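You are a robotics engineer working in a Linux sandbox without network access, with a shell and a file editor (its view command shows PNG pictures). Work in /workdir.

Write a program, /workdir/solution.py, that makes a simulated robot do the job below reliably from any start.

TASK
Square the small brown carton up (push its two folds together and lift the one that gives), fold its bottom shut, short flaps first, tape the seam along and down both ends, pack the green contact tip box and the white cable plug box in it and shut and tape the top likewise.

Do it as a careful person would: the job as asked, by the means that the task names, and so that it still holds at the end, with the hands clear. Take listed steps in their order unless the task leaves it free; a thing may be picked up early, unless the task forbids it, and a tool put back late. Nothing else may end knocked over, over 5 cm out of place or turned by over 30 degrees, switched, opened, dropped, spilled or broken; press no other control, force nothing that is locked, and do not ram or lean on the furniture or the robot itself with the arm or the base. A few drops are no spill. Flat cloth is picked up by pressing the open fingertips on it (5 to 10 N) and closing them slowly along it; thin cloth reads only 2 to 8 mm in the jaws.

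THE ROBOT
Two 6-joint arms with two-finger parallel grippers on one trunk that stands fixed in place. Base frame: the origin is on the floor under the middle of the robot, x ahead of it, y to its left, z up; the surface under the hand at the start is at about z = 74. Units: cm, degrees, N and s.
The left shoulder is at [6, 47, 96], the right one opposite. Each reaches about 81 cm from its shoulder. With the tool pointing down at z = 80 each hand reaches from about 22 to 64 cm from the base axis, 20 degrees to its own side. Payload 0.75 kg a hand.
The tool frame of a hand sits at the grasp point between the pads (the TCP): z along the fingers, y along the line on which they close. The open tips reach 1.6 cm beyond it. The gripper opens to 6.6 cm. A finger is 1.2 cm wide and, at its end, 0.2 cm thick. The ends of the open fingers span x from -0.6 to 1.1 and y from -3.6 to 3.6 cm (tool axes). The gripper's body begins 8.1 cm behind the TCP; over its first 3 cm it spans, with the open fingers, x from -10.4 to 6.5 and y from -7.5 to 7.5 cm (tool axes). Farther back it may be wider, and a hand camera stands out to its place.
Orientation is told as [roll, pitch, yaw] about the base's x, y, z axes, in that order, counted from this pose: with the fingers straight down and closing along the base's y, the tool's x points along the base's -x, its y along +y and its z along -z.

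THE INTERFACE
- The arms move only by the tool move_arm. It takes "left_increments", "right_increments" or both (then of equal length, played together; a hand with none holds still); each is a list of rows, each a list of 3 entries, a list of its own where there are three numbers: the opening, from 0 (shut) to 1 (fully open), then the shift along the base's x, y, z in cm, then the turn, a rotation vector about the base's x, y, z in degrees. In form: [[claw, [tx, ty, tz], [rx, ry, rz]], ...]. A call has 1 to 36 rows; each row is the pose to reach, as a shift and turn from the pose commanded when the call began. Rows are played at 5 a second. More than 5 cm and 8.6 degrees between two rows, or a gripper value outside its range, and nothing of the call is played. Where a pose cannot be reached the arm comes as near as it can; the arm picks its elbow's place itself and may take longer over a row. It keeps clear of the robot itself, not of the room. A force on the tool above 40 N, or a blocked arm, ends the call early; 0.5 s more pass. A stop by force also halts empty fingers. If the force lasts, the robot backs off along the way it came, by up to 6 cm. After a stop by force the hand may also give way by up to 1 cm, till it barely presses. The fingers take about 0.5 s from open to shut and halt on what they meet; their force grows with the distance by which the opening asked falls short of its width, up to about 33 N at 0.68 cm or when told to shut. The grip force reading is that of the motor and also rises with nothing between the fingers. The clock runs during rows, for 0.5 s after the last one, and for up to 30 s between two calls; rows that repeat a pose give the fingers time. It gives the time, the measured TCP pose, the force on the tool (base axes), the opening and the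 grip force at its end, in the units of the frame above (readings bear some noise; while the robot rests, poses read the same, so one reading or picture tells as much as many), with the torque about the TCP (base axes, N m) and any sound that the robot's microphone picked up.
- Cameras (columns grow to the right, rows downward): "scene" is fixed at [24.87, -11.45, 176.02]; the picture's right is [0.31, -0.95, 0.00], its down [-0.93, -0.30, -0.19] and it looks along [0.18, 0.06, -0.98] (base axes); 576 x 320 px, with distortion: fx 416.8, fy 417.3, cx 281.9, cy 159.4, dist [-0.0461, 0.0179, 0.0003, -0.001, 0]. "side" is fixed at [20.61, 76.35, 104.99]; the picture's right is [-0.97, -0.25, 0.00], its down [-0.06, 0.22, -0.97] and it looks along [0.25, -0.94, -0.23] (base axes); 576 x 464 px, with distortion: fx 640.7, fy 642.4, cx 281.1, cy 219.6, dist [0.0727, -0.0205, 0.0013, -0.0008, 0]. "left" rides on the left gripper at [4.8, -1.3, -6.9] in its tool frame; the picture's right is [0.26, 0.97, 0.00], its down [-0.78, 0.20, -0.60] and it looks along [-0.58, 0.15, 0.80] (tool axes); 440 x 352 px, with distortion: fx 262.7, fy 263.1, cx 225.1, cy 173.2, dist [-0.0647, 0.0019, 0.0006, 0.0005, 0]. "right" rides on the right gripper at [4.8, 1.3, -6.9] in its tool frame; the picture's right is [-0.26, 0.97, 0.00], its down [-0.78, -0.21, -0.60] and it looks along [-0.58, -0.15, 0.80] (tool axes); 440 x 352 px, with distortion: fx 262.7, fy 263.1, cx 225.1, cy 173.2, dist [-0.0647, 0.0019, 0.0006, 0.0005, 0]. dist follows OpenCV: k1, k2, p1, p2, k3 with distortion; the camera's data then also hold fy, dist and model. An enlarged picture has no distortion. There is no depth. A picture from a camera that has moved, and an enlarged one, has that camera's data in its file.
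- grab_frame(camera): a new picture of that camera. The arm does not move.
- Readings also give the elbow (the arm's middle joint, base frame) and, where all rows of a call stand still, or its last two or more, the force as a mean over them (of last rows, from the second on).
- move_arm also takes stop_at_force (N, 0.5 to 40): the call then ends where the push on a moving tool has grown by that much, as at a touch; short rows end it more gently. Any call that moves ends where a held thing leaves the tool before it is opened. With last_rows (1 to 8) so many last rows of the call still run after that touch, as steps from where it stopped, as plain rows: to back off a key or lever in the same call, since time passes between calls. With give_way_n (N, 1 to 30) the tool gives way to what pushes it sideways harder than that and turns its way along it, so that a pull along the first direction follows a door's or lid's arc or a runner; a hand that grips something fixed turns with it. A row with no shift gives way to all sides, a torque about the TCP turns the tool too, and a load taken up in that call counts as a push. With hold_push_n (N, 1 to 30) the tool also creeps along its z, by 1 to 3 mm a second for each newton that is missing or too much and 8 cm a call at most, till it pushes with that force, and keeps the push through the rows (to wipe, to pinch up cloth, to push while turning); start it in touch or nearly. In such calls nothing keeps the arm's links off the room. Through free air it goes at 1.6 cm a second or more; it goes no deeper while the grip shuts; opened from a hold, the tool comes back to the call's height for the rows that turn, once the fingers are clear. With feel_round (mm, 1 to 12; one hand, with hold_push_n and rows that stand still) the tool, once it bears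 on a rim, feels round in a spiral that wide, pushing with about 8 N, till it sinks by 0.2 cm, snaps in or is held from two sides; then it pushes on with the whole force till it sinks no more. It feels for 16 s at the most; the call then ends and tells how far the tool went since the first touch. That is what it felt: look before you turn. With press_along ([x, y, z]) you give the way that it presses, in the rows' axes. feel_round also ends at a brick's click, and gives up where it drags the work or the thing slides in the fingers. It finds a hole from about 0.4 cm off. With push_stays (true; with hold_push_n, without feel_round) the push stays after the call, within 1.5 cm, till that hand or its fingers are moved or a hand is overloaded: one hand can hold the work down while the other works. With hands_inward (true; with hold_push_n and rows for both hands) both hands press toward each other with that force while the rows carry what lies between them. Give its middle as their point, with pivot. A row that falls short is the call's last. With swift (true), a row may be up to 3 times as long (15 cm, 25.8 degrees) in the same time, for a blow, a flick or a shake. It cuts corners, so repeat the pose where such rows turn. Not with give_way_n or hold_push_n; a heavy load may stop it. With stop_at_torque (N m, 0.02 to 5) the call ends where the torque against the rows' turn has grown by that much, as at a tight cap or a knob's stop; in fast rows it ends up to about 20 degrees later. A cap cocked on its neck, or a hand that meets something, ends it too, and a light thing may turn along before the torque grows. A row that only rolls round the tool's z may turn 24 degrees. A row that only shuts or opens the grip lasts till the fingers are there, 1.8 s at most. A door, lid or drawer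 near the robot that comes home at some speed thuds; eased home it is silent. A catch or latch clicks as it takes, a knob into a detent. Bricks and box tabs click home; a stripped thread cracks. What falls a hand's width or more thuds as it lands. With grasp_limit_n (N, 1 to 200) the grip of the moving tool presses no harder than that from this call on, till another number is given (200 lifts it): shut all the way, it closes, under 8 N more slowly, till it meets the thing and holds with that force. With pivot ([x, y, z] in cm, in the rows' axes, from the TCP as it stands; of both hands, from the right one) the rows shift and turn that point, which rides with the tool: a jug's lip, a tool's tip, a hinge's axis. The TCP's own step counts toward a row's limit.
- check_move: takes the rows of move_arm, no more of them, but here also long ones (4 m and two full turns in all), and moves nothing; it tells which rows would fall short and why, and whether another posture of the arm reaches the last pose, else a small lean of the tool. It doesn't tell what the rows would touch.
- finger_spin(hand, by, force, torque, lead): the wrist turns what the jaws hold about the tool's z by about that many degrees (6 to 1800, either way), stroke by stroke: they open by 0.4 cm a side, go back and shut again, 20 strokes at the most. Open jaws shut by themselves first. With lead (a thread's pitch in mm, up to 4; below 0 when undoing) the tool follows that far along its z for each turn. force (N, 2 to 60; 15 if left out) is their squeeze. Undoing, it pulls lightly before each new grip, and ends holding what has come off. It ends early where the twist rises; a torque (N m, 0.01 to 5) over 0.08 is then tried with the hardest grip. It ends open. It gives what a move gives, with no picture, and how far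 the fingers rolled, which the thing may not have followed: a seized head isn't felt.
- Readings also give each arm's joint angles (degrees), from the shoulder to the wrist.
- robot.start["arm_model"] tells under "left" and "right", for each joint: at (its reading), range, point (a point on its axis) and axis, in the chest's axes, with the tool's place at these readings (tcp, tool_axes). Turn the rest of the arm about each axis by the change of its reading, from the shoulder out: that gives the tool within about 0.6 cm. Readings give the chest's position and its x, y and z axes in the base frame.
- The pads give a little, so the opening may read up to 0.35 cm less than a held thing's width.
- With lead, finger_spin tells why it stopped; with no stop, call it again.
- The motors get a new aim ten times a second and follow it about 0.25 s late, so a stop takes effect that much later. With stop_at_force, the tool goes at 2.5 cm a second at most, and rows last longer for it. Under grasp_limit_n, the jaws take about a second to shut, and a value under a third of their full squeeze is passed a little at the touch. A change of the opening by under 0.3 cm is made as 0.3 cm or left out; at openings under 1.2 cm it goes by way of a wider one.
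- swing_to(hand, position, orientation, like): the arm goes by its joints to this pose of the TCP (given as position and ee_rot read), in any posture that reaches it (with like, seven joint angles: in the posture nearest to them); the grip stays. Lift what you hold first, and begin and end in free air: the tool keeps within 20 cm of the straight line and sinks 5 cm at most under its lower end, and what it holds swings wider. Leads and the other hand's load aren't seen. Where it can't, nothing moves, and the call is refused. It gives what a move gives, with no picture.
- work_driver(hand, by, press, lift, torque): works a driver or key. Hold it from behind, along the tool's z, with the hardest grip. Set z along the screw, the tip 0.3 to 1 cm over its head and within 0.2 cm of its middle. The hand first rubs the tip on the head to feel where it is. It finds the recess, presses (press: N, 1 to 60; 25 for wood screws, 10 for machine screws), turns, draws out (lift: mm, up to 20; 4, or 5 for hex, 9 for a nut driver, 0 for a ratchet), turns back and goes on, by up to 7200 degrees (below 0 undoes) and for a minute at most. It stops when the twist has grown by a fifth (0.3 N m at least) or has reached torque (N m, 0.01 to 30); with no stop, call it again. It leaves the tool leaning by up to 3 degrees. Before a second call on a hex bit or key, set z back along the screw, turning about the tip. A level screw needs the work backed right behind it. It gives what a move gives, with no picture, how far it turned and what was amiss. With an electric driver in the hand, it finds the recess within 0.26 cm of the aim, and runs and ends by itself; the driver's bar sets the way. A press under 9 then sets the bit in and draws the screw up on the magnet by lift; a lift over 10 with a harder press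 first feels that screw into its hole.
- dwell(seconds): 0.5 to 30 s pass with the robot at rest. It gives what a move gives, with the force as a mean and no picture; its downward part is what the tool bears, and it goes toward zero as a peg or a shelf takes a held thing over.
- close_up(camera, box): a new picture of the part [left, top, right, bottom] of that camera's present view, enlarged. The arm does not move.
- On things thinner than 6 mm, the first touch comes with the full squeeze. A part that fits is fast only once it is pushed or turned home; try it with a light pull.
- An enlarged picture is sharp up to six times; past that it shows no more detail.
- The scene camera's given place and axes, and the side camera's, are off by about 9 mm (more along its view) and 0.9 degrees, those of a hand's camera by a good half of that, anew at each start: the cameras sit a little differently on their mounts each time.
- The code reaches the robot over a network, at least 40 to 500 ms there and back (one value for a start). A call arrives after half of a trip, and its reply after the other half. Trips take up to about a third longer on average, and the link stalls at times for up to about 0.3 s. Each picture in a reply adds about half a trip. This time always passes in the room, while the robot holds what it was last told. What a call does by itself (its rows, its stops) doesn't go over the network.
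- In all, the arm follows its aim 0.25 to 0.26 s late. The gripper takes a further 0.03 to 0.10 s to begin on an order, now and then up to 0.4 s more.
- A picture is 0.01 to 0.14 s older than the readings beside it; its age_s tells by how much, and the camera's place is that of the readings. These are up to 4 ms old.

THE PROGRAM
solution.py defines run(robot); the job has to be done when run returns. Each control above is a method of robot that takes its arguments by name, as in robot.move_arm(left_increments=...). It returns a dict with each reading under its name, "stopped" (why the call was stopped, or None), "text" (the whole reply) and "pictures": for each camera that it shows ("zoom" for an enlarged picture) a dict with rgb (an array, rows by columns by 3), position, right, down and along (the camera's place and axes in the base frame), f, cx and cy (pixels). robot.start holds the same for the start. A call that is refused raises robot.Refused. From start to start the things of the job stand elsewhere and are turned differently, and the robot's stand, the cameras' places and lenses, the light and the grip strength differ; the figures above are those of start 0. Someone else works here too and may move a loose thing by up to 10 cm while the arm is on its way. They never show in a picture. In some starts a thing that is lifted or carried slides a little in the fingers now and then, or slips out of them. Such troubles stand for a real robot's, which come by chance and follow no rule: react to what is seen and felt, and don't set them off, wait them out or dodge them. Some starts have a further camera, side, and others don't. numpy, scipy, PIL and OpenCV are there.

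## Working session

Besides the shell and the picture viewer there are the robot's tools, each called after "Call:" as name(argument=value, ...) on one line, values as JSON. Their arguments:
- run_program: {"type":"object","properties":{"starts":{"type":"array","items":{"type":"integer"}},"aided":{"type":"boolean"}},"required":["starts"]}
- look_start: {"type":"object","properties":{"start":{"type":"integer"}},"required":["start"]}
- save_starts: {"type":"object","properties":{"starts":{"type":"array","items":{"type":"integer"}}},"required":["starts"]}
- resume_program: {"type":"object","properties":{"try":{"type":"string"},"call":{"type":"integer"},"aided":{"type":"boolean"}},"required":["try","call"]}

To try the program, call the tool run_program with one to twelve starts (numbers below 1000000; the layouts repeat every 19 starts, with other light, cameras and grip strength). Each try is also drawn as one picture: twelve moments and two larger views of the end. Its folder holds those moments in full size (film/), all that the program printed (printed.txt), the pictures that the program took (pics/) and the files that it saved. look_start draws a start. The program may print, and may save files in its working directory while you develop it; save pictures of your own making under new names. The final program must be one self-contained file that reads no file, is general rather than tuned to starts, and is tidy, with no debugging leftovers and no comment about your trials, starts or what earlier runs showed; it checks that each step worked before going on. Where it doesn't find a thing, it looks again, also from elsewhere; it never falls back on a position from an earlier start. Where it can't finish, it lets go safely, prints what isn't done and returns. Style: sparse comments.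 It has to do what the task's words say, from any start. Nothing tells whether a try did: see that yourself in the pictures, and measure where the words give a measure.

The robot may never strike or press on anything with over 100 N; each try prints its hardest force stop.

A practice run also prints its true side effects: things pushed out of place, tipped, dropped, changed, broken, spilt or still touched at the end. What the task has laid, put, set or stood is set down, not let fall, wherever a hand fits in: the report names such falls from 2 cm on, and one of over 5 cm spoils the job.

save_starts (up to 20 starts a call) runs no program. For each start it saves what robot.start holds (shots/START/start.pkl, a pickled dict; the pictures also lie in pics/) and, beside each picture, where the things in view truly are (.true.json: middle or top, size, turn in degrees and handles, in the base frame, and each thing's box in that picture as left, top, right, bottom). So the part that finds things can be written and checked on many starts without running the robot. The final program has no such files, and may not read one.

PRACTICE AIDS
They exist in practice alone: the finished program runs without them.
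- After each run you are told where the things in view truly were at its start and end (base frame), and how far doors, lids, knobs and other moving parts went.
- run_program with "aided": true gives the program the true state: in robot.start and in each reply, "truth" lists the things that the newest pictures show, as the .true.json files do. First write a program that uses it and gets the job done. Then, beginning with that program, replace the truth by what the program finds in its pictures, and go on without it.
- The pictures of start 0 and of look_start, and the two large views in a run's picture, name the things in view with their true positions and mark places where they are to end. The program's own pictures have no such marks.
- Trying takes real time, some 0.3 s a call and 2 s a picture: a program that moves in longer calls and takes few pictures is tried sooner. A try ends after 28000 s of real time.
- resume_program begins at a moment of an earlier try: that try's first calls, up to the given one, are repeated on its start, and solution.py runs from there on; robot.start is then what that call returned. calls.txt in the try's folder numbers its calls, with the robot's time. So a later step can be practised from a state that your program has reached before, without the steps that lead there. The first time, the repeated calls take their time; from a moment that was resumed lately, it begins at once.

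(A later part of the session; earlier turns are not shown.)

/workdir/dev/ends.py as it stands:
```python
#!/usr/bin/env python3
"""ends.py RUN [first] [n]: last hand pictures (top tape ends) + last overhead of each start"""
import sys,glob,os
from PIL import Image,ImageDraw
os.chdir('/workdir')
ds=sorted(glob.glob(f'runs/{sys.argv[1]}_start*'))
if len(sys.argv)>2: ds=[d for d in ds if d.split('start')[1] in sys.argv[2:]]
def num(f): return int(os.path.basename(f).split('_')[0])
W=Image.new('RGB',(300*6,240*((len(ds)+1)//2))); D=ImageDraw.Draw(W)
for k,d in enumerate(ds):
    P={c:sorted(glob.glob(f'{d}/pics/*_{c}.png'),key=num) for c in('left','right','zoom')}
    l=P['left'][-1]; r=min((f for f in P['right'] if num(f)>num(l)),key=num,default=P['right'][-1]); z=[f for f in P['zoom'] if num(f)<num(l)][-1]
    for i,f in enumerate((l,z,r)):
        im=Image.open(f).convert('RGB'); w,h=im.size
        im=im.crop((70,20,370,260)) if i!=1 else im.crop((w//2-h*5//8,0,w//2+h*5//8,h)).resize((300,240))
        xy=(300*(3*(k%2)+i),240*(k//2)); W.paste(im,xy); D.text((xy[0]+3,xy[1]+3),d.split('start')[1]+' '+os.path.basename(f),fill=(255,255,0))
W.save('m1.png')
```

Call:
run_program(starts=[361469,750916,810900,915306,175533,238757,741158,808143,251448,38300,720181,391746], aided=false)

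```text
start 361469: the program ran to its end; ended at 1381 s after 620 calls; force stops 0; side effects: none; picture: runs/117_start361469/film.png
truly, at the start (base frame, cm): green contact tip box middle [37.1, -3.1, 75.7], turned -113.0 degrees; small brown carton inside top [45.1, -30.7, 82.8], turned -82.0 degrees; white cable plug box middle [55.0, 2.5, 76.2], turned -81.0 degrees; small brown carton front bottom flap middle [40.2, -31.4, 74.2], turned to 0.0 degrees (shut 90.0, open 0.0); small brown carton left bottom flap middle [40.1, -27.9, 74.9], turned to 0.0 degrees (shut 90.0, open 0.0); small brown carton back bottom flap middle [42.6, -48.2, 75.2], turned to 0.0 degrees (shut 90.0, open 0.0); small brown carton right bottom flap middle [43.5, -51.6, 74.5], turned to -0.0 degrees (shut 90.0, open 0.0); small brown carton left wall middle [49.0, -26.6, 74.9], turned to 2.0 degrees (shut 90.0, open 0.0); folded orange t-shirt middle [51.0, 31.6, 76.9], turned -89.0 degrees; small brown carton back wall middle [51.9, -46.9, 75.2], turned to 178.0 degrees (shut 90.0, open 0.0); folded orange t-shirt middle [51.6, 30.8, 74.9], turned -91.0 degrees; small brown carton right wall middle [52.4, -50.4, 74.5], turned to 2.0 degrees (shut 90.0, open 0.0); small brown carton left top flap middle [57.9, -25.3, 74.9], turned to 0.0 degrees (shut 90.0, open 0.0); small brown carton front top flap middle [58.8, -28.7, 74.2], turned to 0.0 degrees (shut 90.0, open 0.0); small brown carton back top flap middle [61.2, -45.6, 75.2], turned to 0.0 degrees (shut 90.0, open 0.0); small brown carton right top flap middle [61.3, -49.1, 74.5], turned to -0.0 degrees (shut 90.0, open 0.0)
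truly, at the end (base frame, cm): small brown carton middle [32.9, -21.7, 79.2], turned 132.0 degrees; green contact tip box middle [41.7, -13.3, 76.5], turned -45.0 degrees; small brown carton inside top [39.3, -15.9, 74.8], turned 132.0 degrees; white cable plug box middle [36.8, -19.0, 77.0], turned -48.0 degrees; red tape gun middle [48.5, -68.7, 76.9], turned -8.0 degrees
truly, parts that move: small brown carton front bottom flap turns from 90 (shut) to 0 (open) degrees: 0 at the start, 0 to 90.3 on the way, 90 at the end; small brown carton left bottom flap turns from 90 (shut) to 0 (open) degrees: 0 at the start, 0 to 119.7 on the way, 89.7 at the end; small brown carton back bottom flap turns from 90 (shut) to 0 (open) degrees: 0 at the start, -4.6 to 90.3 on the way, 90 at the end; small brown carton right bottom flap turns from 90 (shut) to 0 (open) degrees: -0 at the start, -0.4 to 114.5 on the way, 89.7 at the end; small brown carton left wall turns from 90 (shut) to 0 (open) degrees: 2 at the start, 2 to 135 on the way, 89 at the end; small brown carton back wall turns from 90 (shut) to 0 (open) degrees: 178 at the start, 45 to 178 on the way, 91 at the end; small brown carton right wall turns from 90 (shut) to 0 (open) degrees: 2 at the start, 2 to 135 on the way, 89 at the end; small brown carton left top flap turns from 90 (shut) to 0 (open) degrees: 0 at the start, 0 to 119.5 on the way, 90 at the end
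Trying again: a thing slipped out of the fingers.
Trying again: a thing slipped out of the fingers.
The carton is packed, shut and taped.

start 750916: the program ran to its end; ended at 1288 s after 603 calls; force stops 0; side effects: none; picture: runs/117_start750916/film.png
truly, at the start (base frame, cm): small brown carton middle [50.1, -22.5, 74.2], turned -84.0 degrees; green contact tip box middle [42.6, 16.6, 75.7], turned -147.0 degrees; small brown carton inside top [45.7, -23.0, 82.8], turned -84.0 degrees; white cable plug box middle [57.3, 8.2, 76.2], turned 55.0 degrees; small brown carton left bottom flap middle [40.8, -20.0, 74.9], turned to 0.0 degrees (shut 90.0, open 0.0); small brown carton front bottom flap middle [40.8, -23.5, 74.2], turned to 0.0 degrees (shut 90.0, open 0.0); small brown carton left wall middle [49.8, -19.0, 74.9], turned to 2.0 degrees (shut 90.0, open 0.0); small brown carton back bottom flap middle [42.6, -40.4, 75.2], turned to 0.0 degrees (shut 90.0, open 0.0); small brown carton right bottom flap middle [43.3, -43.9, 74.5], turned to -0.0 degrees (shut 90.0, open 0.0); small brown carton back wall middle [51.9, -39.4, 75.2], turned to 178.0 degrees (shut 90.0, open 0.0); small brown carton left top flap middle [58.7, -18.1, 74.9], turned to 0.0 degrees (shut 90.0, open 0.0); small brown carton front top flap middle [59.5, -21.6, 74.2], turned to 0.0 degrees (shut 90.0, open 0.0); small brown carton right wall middle [52.3, -42.9, 74.5], turned to 2.0 degrees (shut 90.0, open 0.0); small brown carton back top flap middle [61.2, -38.5, 75.2], turned to 0.0 degrees (shut 90.0, open 0.0)
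truly, at the end (base frame, cm): small brown carton middle [35.9, -20.1, 79.2], turned 132.0 degrees; green contact tip box middle [45.6, -11.7, 76.5], turned 134.0 degrees; small brown carton inside top [42.3, -14.2, 74.8], turned 132.0 degrees; white cable plug box middle [39.7, -17.1, 77.5], turned -48.0 degrees; red tape gun middle [52.6, -58.0, 76.9], turned -10.0 degrees
truly, parts that move: small brown carton left bottom flap turns from 90 (shut) to 0 (open) degrees: 0 at the start, 0 to 119 on the way, 89.7 at the end; small brown carton front bottom flap turns from 90 (shut) to 0 (open) degrees: 0 at the start, -0.7 to 90.3 on the way, 90 at the end; small brown carton left wall turns from 90 (shut) to 0 (open) degrees: 2 at the start, 2 to 135 on the way, 89.4 at the end; small brown carton back bottom flap turns from 90 (shut) to 0 (open) degrees: 0 at the start, -3.8 to 90.3 on the way, 90 at the end; small brown carton right bottom flap turns from 90 (shut) to 0 (open) degrees: -0 at the start, -0.6 to 118 on the way, 89.7 at the end; small brown carton back wall turns from 90 (shut) to 0 (open) degrees: 178 at the start, 45 to 178 on the way, 90.6 at the end; small brown carton left top flap turns from 90 (shut) to 0 (open) degrees: 0 at the start, 0 to 114.5 on the way, 90 at the end; small brown carton front top flap turns from 90 (shut) to 0 (open) degrees: 0 at the start, -1.5 to 90.3 on the way, 90.2 at the end
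The carton is packed, shut and taped.

start 810900: the program ran to its end; ended at 1128 s after 530 calls; force stops 0; side effects: none; picture: runs/117_start810900/film.png
truly, at the start (base frame, cm): green contact tip box middle [39.2, 6.0, 75.7], turned 23.0 degrees; small brown carton inside top [41.1, -22.0, 82.8], turned -98.0 degrees; white cable plug box middle [55.3, 14.1, 76.2], turned -105.0 degrees; small brown carton back wall middle [43.2, -39.5, 75.2], turned to 178.0 degrees (shut 90.0, open 0.0); small brown carton back bottom flap middle [33.9, -38.2, 75.2], turned to 0.0 degrees (shut 90.0, open 0.0); small brown carton right wall middle [42.7, -43.0, 74.5], turned to 2.0 degrees (shut 90.0, open 0.0); small brown carton back top flap middle [52.5, -40.8, 75.2], turned to 0.0 degrees (shut 90.0, open 0.0); small brown carton right bottom flap middle [33.8, -41.7, 74.5], turned to -0.0 degrees (shut 90.0, open 0.0); small brown carton right top flap middle [51.6, -44.2, 74.5], turned to -0.0 degrees (shut 90.0, open 0.0); folded orange t-shirt middle [51.0, 41.6, 76.9], turned -89.0 degrees; small brown carton front bottom flap middle [36.3, -21.4, 74.2], turned to 0.0 degrees (shut 90.0, open 0.0); small brown carton left wall middle [46.0, -19.2, 74.9], turned to 2.0 degrees (shut 90.0, open 0.0); small brown carton front top flap middle [54.9, -24.0, 74.2], turned to 0.0 degrees (shut 90.0, open 0.0); folded orange t-shirt middle [51.6, 40.8, 74.9], turned -91.0 degrees; small brown carton left bottom flap middle [37.1, -17.9, 74.9], turned to 0.0 degrees (shut 90.0, open 0.0); small brown carton left top flap middle [55.0, -20.4, 74.9], turned to 0.0 degrees (shut 90.0, open 0.0)
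truly, at the end (base frame, cm): small brown carton middle [32.1, -21.9, 79.2], turned 131.0 degrees; green contact tip box middle [41.8, -13.6, 76.5], turned -52.0 degrees; small brown carton inside top [38.6, -16.2, 74.8], turned 131.0 degrees; white cable plug box middle [35.9, -18.6, 77.0], turned -47.0 degrees; folded orange t-shirt middle [51.0, 41.6, 76.9], turned -89.0 degrees
truly, parts that move: small brown carton back wall turns from 90 (shut) to 0 (open) degrees: 178 at the start, 45 to 178 on the way, 90.8 at the end; small brown carton back bottom flap turns from 90 (shut) to 0 (open) degrees: 0 at the start, -2.5 to 90.3 on the way, 90 at the end; small brown carton right wall turns from 90 (shut) to 0 (open) degrees: 2 at the start, 2 to 135 on the way, 89.2 at the end; small brown carton back top flap turns from 90 (shut) to 0 (open) degrees: 0 at the start, -1 to 90.3 on the way, 90.3 at the end; small brown carton right bottom flap turns from 90 (shut) to 0 (open) degrees: -0 at the start, -0 to 114.6 on the way, 89.7 at the end; small brown carton right top flap turns from 90 (shut) to 0 (open) degrees: -0 at the start, -0 to 118.3 on the way, 90 at the end; small brown carton front bottom flap turns from 90 (shut) to 0 (open) degrees: 0 at the start, 0 to 90.3 on the way, 90 at the end; small brown carton left wall turns from 90 (shut) to 0 (open) degrees: 2 at the start, 2 to 135 on the way, 89.2 at the end
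The carton is packed, shut and taped.

start 915306: the program ran to its end; ended at 1247 s after 569 calls; force stops 0; side effects: none; picture: runs/117_start915306/film.png
truly, at the start (base frame, cm): green contact tip box middle [40.8, 17.8, 75.7], turned 77.0 degrees; small brown carton inside top [41.7, -7.1, 82.8], turned -90.0 degrees; white cable plug box middle [56.5, 21.0, 76.2], turned -20.0 degrees; small brown carton back bottom flap middle [36.9, -24.2, 75.2], turned to 0.0 degrees (shut 90.0, open 0.0); small brown carton back wall middle [46.3, -24.1, 75.2], turned to 178.0 degrees (shut 90.0, open 0.0); small brown carton right bottom flap middle [37.3, -27.7, 74.5], turned to -0.0 degrees (shut 90.0, open 0.0); small brown carton front bottom flap middle [36.8, -7.2, 74.2], turned to 0.0 degrees (shut 90.0, open 0.0); small brown carton left bottom flap middle [37.1, -3.7, 74.9], turned to 0.0 degrees (shut 90.0, open 0.0); small brown carton right wall middle [46.3, -27.6, 74.5], turned to 2.0 degrees (shut 90.0, open 0.0); small brown carton left wall middle [46.1, -3.6, 74.9], turned to 2.0 degrees (shut 90.0, open 0.0); small brown carton back top flap middle [55.6, -24.0, 75.2], turned to 0.0 degrees (shut 90.0, open 0.0); small brown carton right top flap middle [55.3, -27.6, 74.5], turned to -0.0 degrees (shut 90.0, open 0.0); small brown carton front top flap middle [55.5, -7.1, 74.2], turned to 0.0 degrees (shut 90.0, open 0.0); small brown carton left top flap middle [55.1, -3.5, 74.9], turned to 0.0 degrees (shut 90.0, open 0.0); carton leaflet middle [75.2, -23.2, 87.3], turned -93.0 degrees; red tape gun middle [46.1, -54.4, 76.9], turned 8.0 degrees
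truly, at the end (base frame, cm): small brown carton middle [32.9, -21.6, 79.2], turned 132.0 degrees; small brown carton inside top [39.4, -15.8, 74.8], turned 132.0 degrees; white cable plug box middle [37.0, -18.5, 77.0], turned -49.0 degrees; red tape gun middle [46.7, -54.7, 76.9], turned 7.0 degrees; folded orange t-shirt middle [51.0, 46.6, 76.9], turned -89.0 degrees
truly, parts that move: small brown carton back bottom flap turns from 90 (shut) to 0 (open) degrees: 0 at the start, -2.6 to 90.3 on the way, 90 at the end; small brown carton back wall turns from 90 (shut) to 0 (open) degrees: 178 at the start, 45 to 178 on the way, 90.7 at the end; small brown carton right bottom flap turns from 90 (shut) to 0 (open) degrees: -0 at the start, -0 to 115.2 on the way, 89.7 at the end; small brown carton front bottom flap turns from 90 (shut) to 0 (open) degrees: 0 at the start, -0.4 to 90.3 on the way, 90 at the end; small brown carton left bottom flap turns from 90 (shut) to 0 (open) degrees: 0 at the start, 0 to 117.6 on the way, 89.7 at the end; small brown carton right wall turns from 90 (shut) to 0 (open) degrees: 2 at the start, 2 to 135 on the way, 89.3 at the end; small brown carton left wall turns from 90 (shut) to 0 (open) degrees: 2 at the start, 2 to 135 on the way, 89.3 at the end; small brown carton back top flap turns from 90 (shut) to 0 (open) degrees: 0 at the start, -0.8 to 90.3 on the way, 90.3 at the end
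The carton is packed, shut and taped.

start 175533: the program ran to its end; ended at 1156 s after 568 calls; force stops 0; side effects: none; picture: runs/117_start175533/film.png
truly, at the start (base frame, cm): small brown carton middle [36.2, -7.4, 74.2], turned -84.0 degrees; green contact tip box middle [37.4, 21.5, 75.7], turned 102.0 degrees; small brown carton inside top [31.7, -7.8, 82.8], turned -84.0 degrees; white cable plug box middle [49.2, 14.2, 76.2], turned -141.0 degrees; small brown carton left bottom flap middle [26.9, -4.8, 74.9], turned to 0.0 degrees (shut 90.0, open 0.0); small brown carton front bottom flap middle [26.8, -8.3, 74.2], turned to 0.0 degrees (shut 90.0, open 0.0); small brown carton left wall middle [35.8, -3.9, 74.9], turned to 2.0 degrees (shut 90.0, open 0.0); small brown carton back bottom flap middle [28.5, -25.2, 75.2], turned to 0.0 degrees (shut 90.0, open 0.0); small brown carton left top flap middle [44.8, -3.0, 74.9], turned to 0.0 degrees (shut 90.0, open 0.0); small brown carton back wall middle [37.9, -24.3, 75.2], turned to 178.0 degrees (shut 90.0, open 0.0); small brown carton front top flap middle [45.5, -6.5, 74.2], turned to 0.0 degrees (shut 90.0, open 0.0); small brown carton right bottom flap middle [29.3, -28.7, 74.5], turned to -0.0 degrees (shut 90.0, open 0.0); small brown carton right wall middle [38.2, -27.8, 74.5], turned to 2.0 degrees (shut 90.0, open 0.0); small brown carton back top flap middle [47.2, -23.4, 75.2], turned to 0.0 degrees (shut 90.0, open 0.0); small brown carton right top flap middle [47.1, -26.9, 74.5], turned to -0.0 degrees (shut 90.0, open 0.0); folded orange t-shirt middle [46.0, 46.6, 76.9], turned -89.0 degrees
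truly, at the end (base frame, cm): small brown carton middle [32.9, -21.7, 79.2], turned 132.0 degrees; green contact tip box middle [42.0, -13.1, 76.5], turned 133.0 degrees; small brown carton inside top [39.4, -16.0, 74.8], turned 132.0 degrees; white cable plug box middle [36.8, -18.9, 77.0], turned 132.0 degrees; red tape gun middle [45.8, -54.8, 76.9], turned -2.0 degrees; small brown carton front top flap middle [36.1, -18.9, 84.3], turned to 90.1 degrees (shut 90.0, open 0.0); folded orange t-shirt middle [46.0, 46.6, 76.9], turned -89.0 degrees; small brown carton left top flap middle [44.4, -21.7, 83.9], turned to 90.0 degrees (shut 90.0, open 0.0); folded orange t-shirt middle [46.6, 45.8, 74.9], turned -91.0 degrees; small brown carton left wall middle [47.3, -24.9, 79.2], turned to 88.5 degrees (shut 90.0, open 0.0)
truly, parts that move: small brown carton left bottom flap turns from 90 (shut) to 0 (open) degrees: 0 at the start, 0 to 119.3 on the way, 89.7 at the end; small brown carton front bottom flap turns from 90 (shut) to 0 (open) degrees: 0 at the start, -0.6 to 90.3 on the way, 90 at the end; small brown carton left wall turns from 90 (shut) to 0 (open) degrees: 2 at the start, 2 to 135 on the way, 88.5 at the end; small brown carton back bottom flap turns from 90 (shut) to 0 (open) degrees: 0 at the start, -2.5 to 90.3 on the way, 90 at the end; small brown carton left top flap turns from 90 (shut) to 0 (open) degrees: 0 at the start, 0 to 119 on the way, 90 at the end; small brown carton back wall turns from 90 (shut) to 0 (open) degrees: 178 at the start, 45 to 178 on the way, 91.5 at the end; small brown carton front top flap turns from 90 (shut) to 0 (open) degrees: 0 at the start, -1.1 to 90.3 on the way, 90.1 at the end; small brown carton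 right bottom flap turns from 90 (shut) to 0 (open) degrees: -0 at the start, -0 to 115.1 on the way, 89.7 at the end
The carton is packed, shut and taped.

start 238757: the program ran to its end; ended at 1273 s after 643 calls; force stops 0; side effects: none; picture: runs/117_start238757/film.png
truly, at the start (base frame, cm): green contact tip box middle [48.6, 15.7, 75.7], turned 107.0 degrees; small brown carton inside top [49.5, -16.7, 82.8], turned -91.0 degrees; white cable plug box middle [63.1, 6.2, 76.2], turned -92.0 degrees; small brown carton left bottom flap middle [45.0, -13.1, 74.9], turned to 0.0 degrees (shut 90.0, open 0.0); small brown carton front bottom flap middle [44.5, -16.6, 74.2], turned to 0.0 degrees (shut 90.0, open 0.0); small brown carton back bottom flap middle [44.2, -33.6, 75.2], turned to 0.0 degrees (shut 90.0, open 0.0); small brown carton left wall middle [54.0, -13.3, 74.9], turned to 2.0 degrees (shut 90.0, open 0.0); small brown carton right bottom flap middle [44.5, -37.2, 74.5], turned to -0.0 degrees (shut 90.0, open 0.0); small brown carton back wall middle [53.6, -33.8, 75.2], turned to 178.0 degrees (shut 90.0, open 0.0); small brown carton right wall middle [53.5, -37.4, 74.5], turned to 2.0 degrees (shut 90.0, open 0.0); small brown carton left top flap middle [63.0, -13.5, 74.9], turned to 0.0 degrees (shut 90.0, open 0.0); small brown carton front top flap middle [63.3, -17.0, 74.2], turned to 0.0 degrees (shut 90.0, open 0.0); small brown carton back top flap middle [63.0, -34.0, 75.2], turned to 0.0 degrees (shut 90.0, open 0.0); small brown carton right top flap middle [62.5, -37.5, 74.5], turned to -0.0 degrees (shut 90.0, open 0.0)
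truly, at the end (base frame, cm): small brown carton middle [40.9, -19.0, 79.2], turned 130.0 degrees; green contact tip box middle [50.8, -10.9, 76.5], turned 128.0 degrees; small brown carton inside top [47.5, -13.4, 74.8], turned 130.0 degrees; white cable plug box middle [45.0, -16.0, 77.0], turned -50.0 degrees
truly, parts that move: small brown carton left bottom flap turns from 90 (shut) to 0 (open) degrees: 0 at the start, 0 to 118.7 on the way, 89.7 at the end; small brown carton front bottom flap turns from 90 (shut) to 0 (open) degrees: 0 at the start, -0.3 to 90.3 on the way, 90 at the end; small brown carton back bottom flap turns from 90 (shut) to 0 (open) degrees: 0 at the start, -2.5 to 90.3 on the way, 90 at the end; small brown carton left wall turns from 90 (shut) to 0 (open) degrees: 2 at the start, 2 to 135 on the way, 89.7 at the end; small brown carton right bottom flap turns from 90 (shut) to 0 (open) degrees: -0 at the start, -0 to 118.7 on the way, 89.7 at the end; small brown carton back wall turns from 90 (shut) to 0 (open) degrees: 178 at the start, 45 to 178 on the way, 90.3 at the end; small brown carton right wall turns from 90 (shut) to 0 (open) degrees: 2 at the start, 2 to 135 on the way, 89.7 at the end; small brown carton left top flap turns from 90 (shut) to 0 (open) degrees: 0 at the start, 0 to 119 on the way, 90 at the end
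The carton is packed, shut and taped.

start 741158: the program ran to its end; ended at 1165 s after 584 calls; force stops 0; side effects: none; picture: runs/117_start741158/film.png
truly, at the start (base frame, cm): small brown carton middle [52.7, -16.5, 74.2], turned -105.0 degrees; green contact tip box middle [38.6, 15.8, 75.7], turned 153.0 degrees; small brown carton inside top [48.4, -15.3, 82.8], turned -105.0 degrees; white cable plug box middle [54.5, 16.6, 76.2], turned -166.0 degrees; small brown carton back bottom flap middle [39.2, -30.5, 75.2], turned to 0.0 degrees (shut 90.0, open 0.0); small brown carton front bottom flap middle [43.7, -14.1, 74.2], turned to 0.0 degrees (shut 90.0, open 0.0); small brown carton right bottom flap middle [38.7, -34.0, 74.5], turned to -0.0 degrees (shut 90.0, open 0.0); small brown carton left bottom flap middle [45.0, -10.8, 74.9], turned to 0.0 degrees (shut 90.0, open 0.0); small brown carton back wall middle [48.3, -32.9, 75.2], turned to 178.0 degrees (shut 90.0, open 0.0); small brown carton left wall middle [53.6, -13.1, 74.9], turned to 2.0 degrees (shut 90.0, open 0.0); folded orange t-shirt middle [51.0, 41.6, 76.9], turned -89.0 degrees; folded orange t-shirt middle [51.6, 40.8, 74.9], turned -91.0 degrees; small brown carton back top flap middle [57.4, -35.4, 75.2], turned to 0.0 degrees (shut 90.0, open 0.0); small brown carton front top flap middle [61.8, -19.0, 74.2], turned to 0.0 degrees (shut 90.0, open 0.0); small brown carton left top flap middle [62.3, -15.5, 74.9], turned to 0.0 degrees (shut 90.0, open 0.0)
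truly, at the end (base frame, cm): small brown carton middle [32.1, -22.3, 79.2], turned 131.0 degrees; green contact tip box middle [41.8, -14.2, 76.5], turned 134.0 degrees; small brown carton inside top [38.7, -16.7, 74.8], turned 131.0 degrees; white cable plug box middle [36.1, -19.5, 77.0], turned -49.0 degrees; folded orange t-shirt middle [51.0, 41.6, 76.9], turned -89.0 degrees
truly, parts that move: small brown carton back bottom flap turns from 90 (shut) to 0 (open) degrees: 0 at the start, -2.5 to 90.3 on the way, 90 at the end; small brown carton front bottom flap turns from 90 (shut) to 0 (open) degrees: 0 at the start, -0.7 to 90.3 on the way, 90 at the end; small brown carton right bottom flap turns from 90 (shut) to 0 (open) degrees: -0 at the start, -0 to 114.2 on the way, 89.7 at the end; small brown carton left bottom flap turns from 90 (shut) to 0 (open) degrees: 0 at the start, 0 to 118.9 on the way, 89.7 at the end; small brown carton back wall turns from 90 (shut) to 0 (open) degrees: 178 at the start, 45 to 178 on the way, 90.8 at the end; small brown carton left wall turns from 90 (shut) to 0 (open) degrees: 2 at the start, 2 to 135 on the way, 89.2 at the end; small brown carton back top flap turns from 90 (shut) to 0 (open) degrees: 0 at the start, -1.9 to 90.3 on the way, 90.3 at the end; small brown carton front top flap turns from 90 (shut) to 0 (open) degrees: 0 at the start, -1.4 to 90.3 on the way, 90.2 at the end
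Trying again: a thing slipped out of the fingers.
The carton is packed, shut and taped.

start 808143: the program ran to its end; ended at 2076 s after 957 calls; force stops 0; side effects: none; picture: runs/117_start808143/film.png
truly, at the start (base frame, cm): small brown carton middle [33.8, -22.6, 74.2], turned -85.0 degrees; green contact tip box middle [30.8, 4.5, 75.7], turned -165.0 degrees; small brown carton inside top [29.3, -23.0, 82.8], turned -85.0 degrees; white cable plug box middle [47.7, 4.1, 76.2], turned -125.0 degrees; small brown carton back wall middle [35.2, -39.5, 75.2], turned to 178.0 degrees (shut 90.0, open 0.0); small brown carton back top flap middle [44.5, -38.8, 75.2], turned to 0.0 degrees (shut 90.0, open 0.0); small brown carton right wall middle [35.4, -43.1, 74.5], turned to 2.0 degrees (shut 90.0, open 0.0); small brown carton right top flap middle [44.4, -42.3, 74.5], turned to -0.0 degrees (shut 90.0, open 0.0); small brown carton back bottom flap middle [25.8, -40.3, 75.2], turned to 0.0 degrees (shut 90.0, open 0.0); small brown carton front top flap middle [43.1, -21.8, 74.2], turned to 0.0 degrees (shut 90.0, open 0.0); small brown carton left wall middle [33.5, -19.1, 74.9], turned to 2.0 degrees (shut 90.0, open 0.0); small brown carton left top flap middle [42.4, -18.4, 74.9], turned to 0.0 degrees (shut 90.0, open 0.0); small brown carton right bottom flap middle [26.5, -43.8, 74.5], turned to -0.0 degrees (shut 90.0, open 0.0); small brown carton front bottom flap middle [24.4, -23.4, 74.2], turned to 0.0 degrees (shut 90.0, open 0.0); small brown carton left bottom flap middle [24.5, -19.8, 74.9], turned to 0.0 degrees (shut 90.0, open 0.0); red tape gun middle [41.1, -66.6, 76.9], turned -6.0 degrees
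truly, at the end (base frame, cm): small brown carton middle [32.6, -21.5, 79.2], turned 132.0 degrees; green contact tip box middle [41.6, -12.5, 76.5], turned 132.0 degrees; small brown carton inside top [39.0, -15.7, 74.8], turned 132.0 degrees; white cable plug box middle [36.6, -18.7, 77.0], turned -48.0 degrees; red tape gun middle [42.6, -69.2, 76.9], turned -5.0 degrees; folded orange t-shirt middle [46.0, 36.8, 76.9], turned -90.0 degrees
truly, parts that move: small brown carton back wall turns from 90 (shut) to 0 (open) degrees: 178 at the start, 45 to 178 on the way, 91.1 at the end; small brown carton back top flap turns from 90 (shut) to 0 (open) degrees: 0 at the start, -1.1 to 90.3 on the way, 90.3 at the end; small brown carton right wall turns from 90 (shut) to 0 (open) degrees: 2 at the start, 2 to 135 on the way, 88.9 at the end; small brown carton right top flap turns from 90 (shut) to 0 (open) degrees: -0 at the start, -0 to 118.7 on the way, 90 at the end; small brown carton back bottom flap turns from 90 (shut) to 0 (open) degrees: 0 at the start, -2.6 to 90.3 on the way, 90 at the end; small brown carton front top flap turns from 90 (shut) to 0 (open) degrees: 0 at the start, -4.1 to 90.3 on the way, 89.7 at the end; small brown carton left wall turns from 90 (shut) to 0 (open) degrees: 2 at the start, 2 to 135 on the way, 88.9 at the end; small brown carton left top flap turns from 90 (shut) to 0 (open) degrees: 0 at the start, 0 to 119.5 on the way, 90 at the end
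Trying again: the roller has left the seam.
Trying again: the roller has left the seam.
Trying again: the roller has left the seam.
The carton is packed, shut and taped.

start 251448: the program ran to its end; ended at 1265 s after 576 calls; force stops 0; side effects: none; picture: runs/117_start251448/film.png
truly, at the start (base frame, cm): small brown carton middle [46.0, -26.8, 74.2], turned -94.0 degrees; green contact tip box middle [36.7, 11.3, 75.7], turned 149.0 degrees; small brown carton inside top [41.6, -26.5, 82.8], turned -94.0 degrees; white cable plug box middle [56.5, 13.4, 76.2], turned 59.0 degrees; small brown carton back wall middle [44.9, -43.7, 75.2], turned to 178.0 degrees (shut 90.0, open 0.0); small brown carton back top flap middle [54.2, -44.3, 75.2], turned to 0.0 degrees (shut 90.0, open 0.0); small brown carton left wall middle [46.3, -23.3, 74.9], turned to 2.0 degrees (shut 90.0, open 0.0); small brown carton front top flap middle [55.4, -27.4, 74.2], turned to 0.0 degrees (shut 90.0, open 0.0); small brown carton right wall middle [44.6, -47.2, 74.5], turned to 2.0 degrees (shut 90.0, open 0.0); small brown carton left top flap middle [55.2, -23.9, 74.9], turned to 0.0 degrees (shut 90.0, open 0.0); small brown carton back bottom flap middle [35.5, -43.1, 75.2], turned to 0.0 degrees (shut 90.0, open 0.0); small brown carton front bottom flap middle [36.7, -26.1, 74.2], turned to 0.0 degrees (shut 90.0, open 0.0); small brown carton left bottom flap middle [37.3, -22.6, 74.9], turned to 0.0 degrees (shut 90.0, open 0.0); small brown carton right bottom flap middle [35.7, -46.6, 74.5], turned to -0.0 degrees (shut 90.0, open 0.0); red tape gun middle [47.9, -60.8, 76.9], turned -24.0 degrees; carton leaflet middle [85.6, -25.4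, 87.3], turned -88.0 degrees
truly, at the end (base frame, cm): small brown carton middle [33.2, -21.4, 79.2], turned 132.0 degrees; green contact tip box middle [41.6, -12.3, 76.5], turned 132.0 degrees; small brown carton inside top [39.6, -15.6, 74.8], turned 132.0 degrees; white cable plug box middle [36.6, -17.9, 77.0], turned 132.0 degrees; red tape gun middle [48.0, -61.4, 76.9], turned -27.0 degrees
truly, parts that move: small brown carton back wall turns from 90 (shut) to 0 (open) degrees: 178 at the start, 45 to 178 on the way, 91.8 at the end; small brown carton back top flap turns from 90 (shut) to 0 (open) degrees: 0 at the start, -1.6 to 90.3 on the way, 90.3 at the end; small brown carton left wall turns from 90 (shut) to 0 (open) degrees: 2 at the start, 2 to 135 on the way, 88.2 at the end; small brown carton front top flap turns from 90 (shut) to 0 (open) degrees: 0 at the start, -1.1 to 90.3 on the way, 90.2 at the end; small brown carton right wall turns from 90 (shut) to 0 (open) degrees: 2 at the start, 2 to 135 on the way, 88.2 at the end; small brown carton left top flap turns from 90 (shut) to 0 (open) degrees: 0 at the start, 0 to 119.1 on the way, 90 at the end; small brown carton back bottom flap turns from 90 (shut) to 0 (open) degrees: 0 at the start, -2.6 to 90.3 on the way, 90 at the end; small brown carton front bottom flap turns from 90 (shut) to 0 (open) degrees: 0 at the start, 0 to 90.3 on the way, 90 at the end
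The carton is packed, shut and taped.

start 38300: the program ran to its end; ended at 1236 s after 576 calls; force stops 0; side effects: none; picture: runs/117_start38300/film.png
truly, at the start (base frame, cm): green contact tip box middle [41.9, 11.4, 75.7], turned -32.0 degrees; small brown carton inside top [41.5, -26.0, 82.8], turned -90.0 degrees; white cable plug box middle [56.7, 5.6, 76.2], turned -138.0 degrees; small brown carton left wall middle [46.0, -22.5, 74.9], turned to 2.0 degrees (shut 90.0, open 0.0); small brown carton left bottom flap middle [37.0, -22.5, 74.9], turned to 0.0 degrees (shut 90.0, open 0.0); small brown carton front bottom flap middle [36.6, -26.0, 74.2], turned to 0.0 degrees (shut 90.0, open 0.0); small brown carton back wall middle [46.0, -43.0, 75.2], turned to 178.0 degrees (shut 90.0, open 0.0); small brown carton back bottom flap middle [36.6, -43.0, 75.2], turned to 0.0 degrees (shut 90.0, open 0.0); small brown carton left top flap middle [55.0, -22.5, 74.9], turned to 0.0 degrees (shut 90.0, open 0.0); small brown carton front top flap middle [55.4, -26.0, 74.2], turned to 0.0 degrees (shut 90.0, open 0.0); small brown carton right wall middle [46.0, -46.5, 74.5], turned to 2.0 degrees (shut 90.0, open 0.0); small brown carton right bottom flap middle [37.0, -46.5, 74.5], turned to -0.0 degrees (shut 90.0, open 0.0); small brown carton back top flap middle [55.4, -43.0, 75.2], turned to 0.0 degrees (shut 90.0, open 0.0); carton leaflet middle [76.0, -31.0, 87.3], turned -90.0 degrees; folded orange t-shirt middle [51.0, 36.6, 76.9], turned -89.0 degrees; folded orange t-shirt middle [51.6, 35.8, 74.9], turned -91.0 degrees
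truly, at the end (base frame, cm): small brown carton middle [33.3, -21.3, 79.2], turned 133.0 degrees; green contact tip box middle [42.2, -13.2, 76.5], turned -42.0 degrees; small brown carton inside top [39.7, -15.4, 74.8], turned 133.0 degrees; white cable plug box middle [36.8, -18.6, 77.0], turned 132.0 degrees; red tape gun middle [51.0, -64.9, 76.9], turned -1.0 degrees
truly, parts that move: small brown carton left wall turns from 90 (shut) to 0 (open) degrees: 2 at the start, 2 to 135 on the way, 89 at the end; small brown carton left bottom flap turns from 90 (shut) to 0 (open) degrees: 0 at the start, 0 to 118.7 on the way, 89.7 at the end; small brown carton front bottom flap turns from 90 (shut) to 0 (open) degrees: 0 at the start, -0.3 to 90.3 on the way, 90 at the end; small brown carton back wall turns from 90 (shut) to 0 (open) degrees: 178 at the start, 45 to 178 on the way, 91 at the end; small brown carton back bottom flap turns from 90 (shut) to 0 (open) degrees: 0 at the start, -2.6 to 90.3 on the way, 90 at the end; small brown carton left top flap turns from 90 (shut) to 0 (open) degrees: 0 at the start, 0 to 119 on the way, 90 at the end; small brown carton front top flap turns from 90 (shut) to 0 (open) degrees: 0 at the start, -0.9 to 90.3 on the way, 90.1 at the end; small brown carton right wall turns from 90 (shut) to 0 (open) degrees: 2 at the start, 2 to 135 on the way, 89 at the end
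The carton is packed, shut and taped.

start 720181: the program ran to its end; ended at 1294 s after 553 calls; force stops 0; side effects: none; picture: runs/117_start720181/film.png
truly, at the start (base frame, cm): green contact tip box middle [41.3, 15.6, 75.7], turned 108.0 degrees; small brown carton inside top [46.5, -16.0, 82.8], turned -90.0 degrees; white cable plug box middle [55.7, 9.4, 76.2], turned -78.0 degrees; small brown carton left bottom flap middle [42.0, -12.5, 74.9], turned to 0.0 degrees (shut 90.0, open 0.0); small brown carton front bottom flap middle [41.6, -16.0, 74.2], turned to 0.0 degrees (shut 90.0, open 0.0); folded orange t-shirt middle [56.0, 46.6, 76.9], turned -89.0 degrees; folded orange t-shirt middle [56.6, 45.8, 74.9], turned -91.0 degrees; small brown carton back bottom flap middle [41.6, -33.0, 75.2], turned to 0.0 degrees (shut 90.0, open 0.0); small brown carton left wall middle [51.0, -12.5, 74.9], turned to 2.0 degrees (shut 90.0, open 0.0); small brown carton right bottom flap middle [42.0, -36.5, 74.5], turned to -0.0 degrees (shut 90.0, open 0.0); small brown carton back wall middle [51.0, -33.0, 75.2], turned to 178.0 degrees (shut 90.0, open 0.0); small brown carton right wall middle [51.0, -36.5, 74.5], turned to 2.0 degrees (shut 90.0, open 0.0); small brown carton left top flap middle [60.0, -12.5, 74.9], turned to 0.0 degrees (shut 90.0, open 0.0); small brown carton front top flap middle [60.4, -16.0, 74.2], turned to 0.0 degrees (shut 90.0, open 0.0)
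truly, at the end (base frame, cm): small brown carton middle [36.2, -20.7, 79.2], turned 131.0 degrees; green contact tip box middle [45.8, -12.9, 76.5], turned 135.0 degrees; small brown carton inside top [42.7, -15.0, 74.8], turned 131.0 degrees; white cable plug box middle [40.3, -17.6, 77.0], turned -49.0 degrees
truly, parts that move: small brown carton left bottom flap turns from 90 (shut) to 0 (open) degrees: 0 at the start, 0 to 119.7 on the way, 89.7 at the end; small brown carton front bottom flap turns from 90 (shut) to 0 (open) degrees: 0 at the start, 0 to 90.3 on the way, 90 at the end; small brown carton back bottom flap turns from 90 (shut) to 0 (open) degrees: 0 at the start, -2.6 to 90.3 on the way, 90 at the end; small brown carton left wall turns from 90 (shut) to 0 (open) degrees: 2 at the start, 2 to 135 on the way, 88.9 at the end; small brown carton right bottom flap turns from 90 (shut) to 0 (open) degrees: -0 at the start, -0 to 117.5 on the way, 89.7 at the end; small brown carton back wall turns from 90 (shut) to 0 (open) degrees: 178 at the start, 45 to 178 on the way, 91.1 at the end; small brown carton right wall turns from 90 (shut) to 0 (open) degrees: 2 at the start, 2 to 135 on the way, 88.9 at the end; small brown carton left top flap turns from 90 (shut) to 0 (open) degrees: 0 at the start, 0 to 119.2 on the way, 90 at the end
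The carton is packed, shut and taped.

start 391746: the program ran to its end; ended at 1249 s after 588 calls; force stops 0; side effects: none; picture: runs/117_start391746/film.png
truly, at the start (base frame, cm): small brown carton middle [42.5, -26.7, 74.2], turned -103.0 degrees; green contact tip box middle [38.2, 9.6, 75.7], turned 139.0 degrees; small brown carton inside top [38.2, -25.8, 82.8], turned -103.0 degrees; white cable plug box middle [54.9, 1.2, 76.2], turned -30.0 degrees; small brown carton back bottom flap middle [29.7, -41.3, 75.2], turned to 0.0 degrees (shut 90.0, open 0.0); small brown carton back wall middle [38.8, -43.3, 75.2], turned to 178.0 degrees (shut 90.0, open 0.0); small brown carton right bottom flap middle [29.3, -44.8, 74.5], turned to -0.0 degrees (shut 90.0, open 0.0); small brown carton front bottom flap middle [33.4, -24.7, 74.2], turned to 0.0 degrees (shut 90.0, open 0.0); small brown carton left bottom flap middle [34.5, -21.4, 74.9], turned to 0.0 degrees (shut 90.0, open 0.0); small brown carton left wall middle [43.3, -23.3, 74.9], turned to 2.0 degrees (shut 90.0, open 0.0); small brown carton back top flap middle [48.0, -45.4, 75.2], turned to 0.0 degrees (shut 90.0, open 0.0); small brown carton front top flap middle [51.7, -28.8, 74.2], turned to 0.0 degrees (shut 90.0, open 0.0); small brown carton left top flap middle [52.1, -25.3, 74.9], turned to 0.0 degrees (shut 90.0, open 0.0)
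truly, at the end (base frame, cm): small brown carton middle [33.2, -21.6, 79.2], turned 132.0 degrees; green contact tip box middle [41.8, -12.3, 76.5], turned 132.0 degrees; small brown carton inside top [39.6, -15.7, 74.8], turned 132.0 degrees; white cable plug box middle [37.0, -18.4, 77.0], turned -48.0 degrees
truly, parts that move: small brown carton back bottom flap turns from 90 (shut) to 0 (open) degrees: 0 at the start, -2.6 to 90.3 on the way, 90 at the end; small brown carton back wall turns from 90 (shut) to 0 (open) degrees: 178 at the start, 45 to 178 on the way, 90.9 at the end; small brown carton right bottom flap turns from 90 (shut) to 0 (open) degrees: -0 at the start, -0.5 to 114.4 on the way, 89.7 at the end; small brown carton front bottom flap turns from 90 (shut) to 0 (open) degrees: 0 at the start, 0 to 90.3 on the way, 90 at the end; small brown carton left bottom flap turns from 90 (shut) to 0 (open) degrees: 0 at the start, 0 to 118.2 on the way, 89.7 at the end; small brown carton left wall turns from 90 (shut) to 0 (open) degrees: 2 at the start, 2 to 135 on the way, 89.1 at the end; small brown carton back top flap turns from 90 (shut) to 0 (open) degrees: 0 at the start, -2.4 to 90.3 on the way, 90.3 at the end; small brown carton front top flap turns from 90 (shut) to 0 (open) degrees: 0 at the start, -1.4 to 90.3 on the way, 90.1 at the end
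Trying again: a thing slipped out of the fingers.
Trying again: a thing slipped out of the fingers.
The carton is packed, shut and taped.
```

```bash
cd /workdir; dev/ends.py 117; ls runs/117_start808143 runs/117_start808143/film; cat dev/pics.py
```

```text
runs/117_start808143:
calls.txt
film
film.png
pics
printed.txt
solution.py

runs/117_start808143/film:
00_0s.png
01_74s.png
02_160s.png
03_323s.png
04_591s.png
05_790s.png
06_1005s.png
07_1282s.png
08_1646s.png
09_1842s.png
10_2014s.png
11_2076s.png
#!/usr/bin/env python3
"""pics.py RUN/s:n ... : montage by call numbers from several tries; C=cols S=scale"""
import sys,glob,os
sys.path.insert(0,'/workdir/dev'); from mont import mont
def pic(run,n):
    d='/workdir/runs/'+run.replace('/','_start')
    calls=[l for l in open(d+'/calls.txt')]
    pics=sorted((f for f in glob.glob(d+'/pics/*.png') if not os.path.basename(f).startswith('000')),key=lambda f:int(os.path.basename(f).split('_')[0]))
    shots=[int(l.split()[0].rstrip(':')) for l in calls if 'grab_frame' in l or 'close_up' in l]
    shots=shots[len(shots)-len(pics):] if len(shots)>len(pics) else shots
    return pics[min(range(len(shots)),key=lambda i:abs(shots[i]-int(n)))]
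if __name__=='__main__':
    mont([pic(*a.split(':')) for a in sys.argv[1:]],'/workdir/m1.png',int(os.environ.get('C',3)),float(os.environ.get('S',.7)))
```

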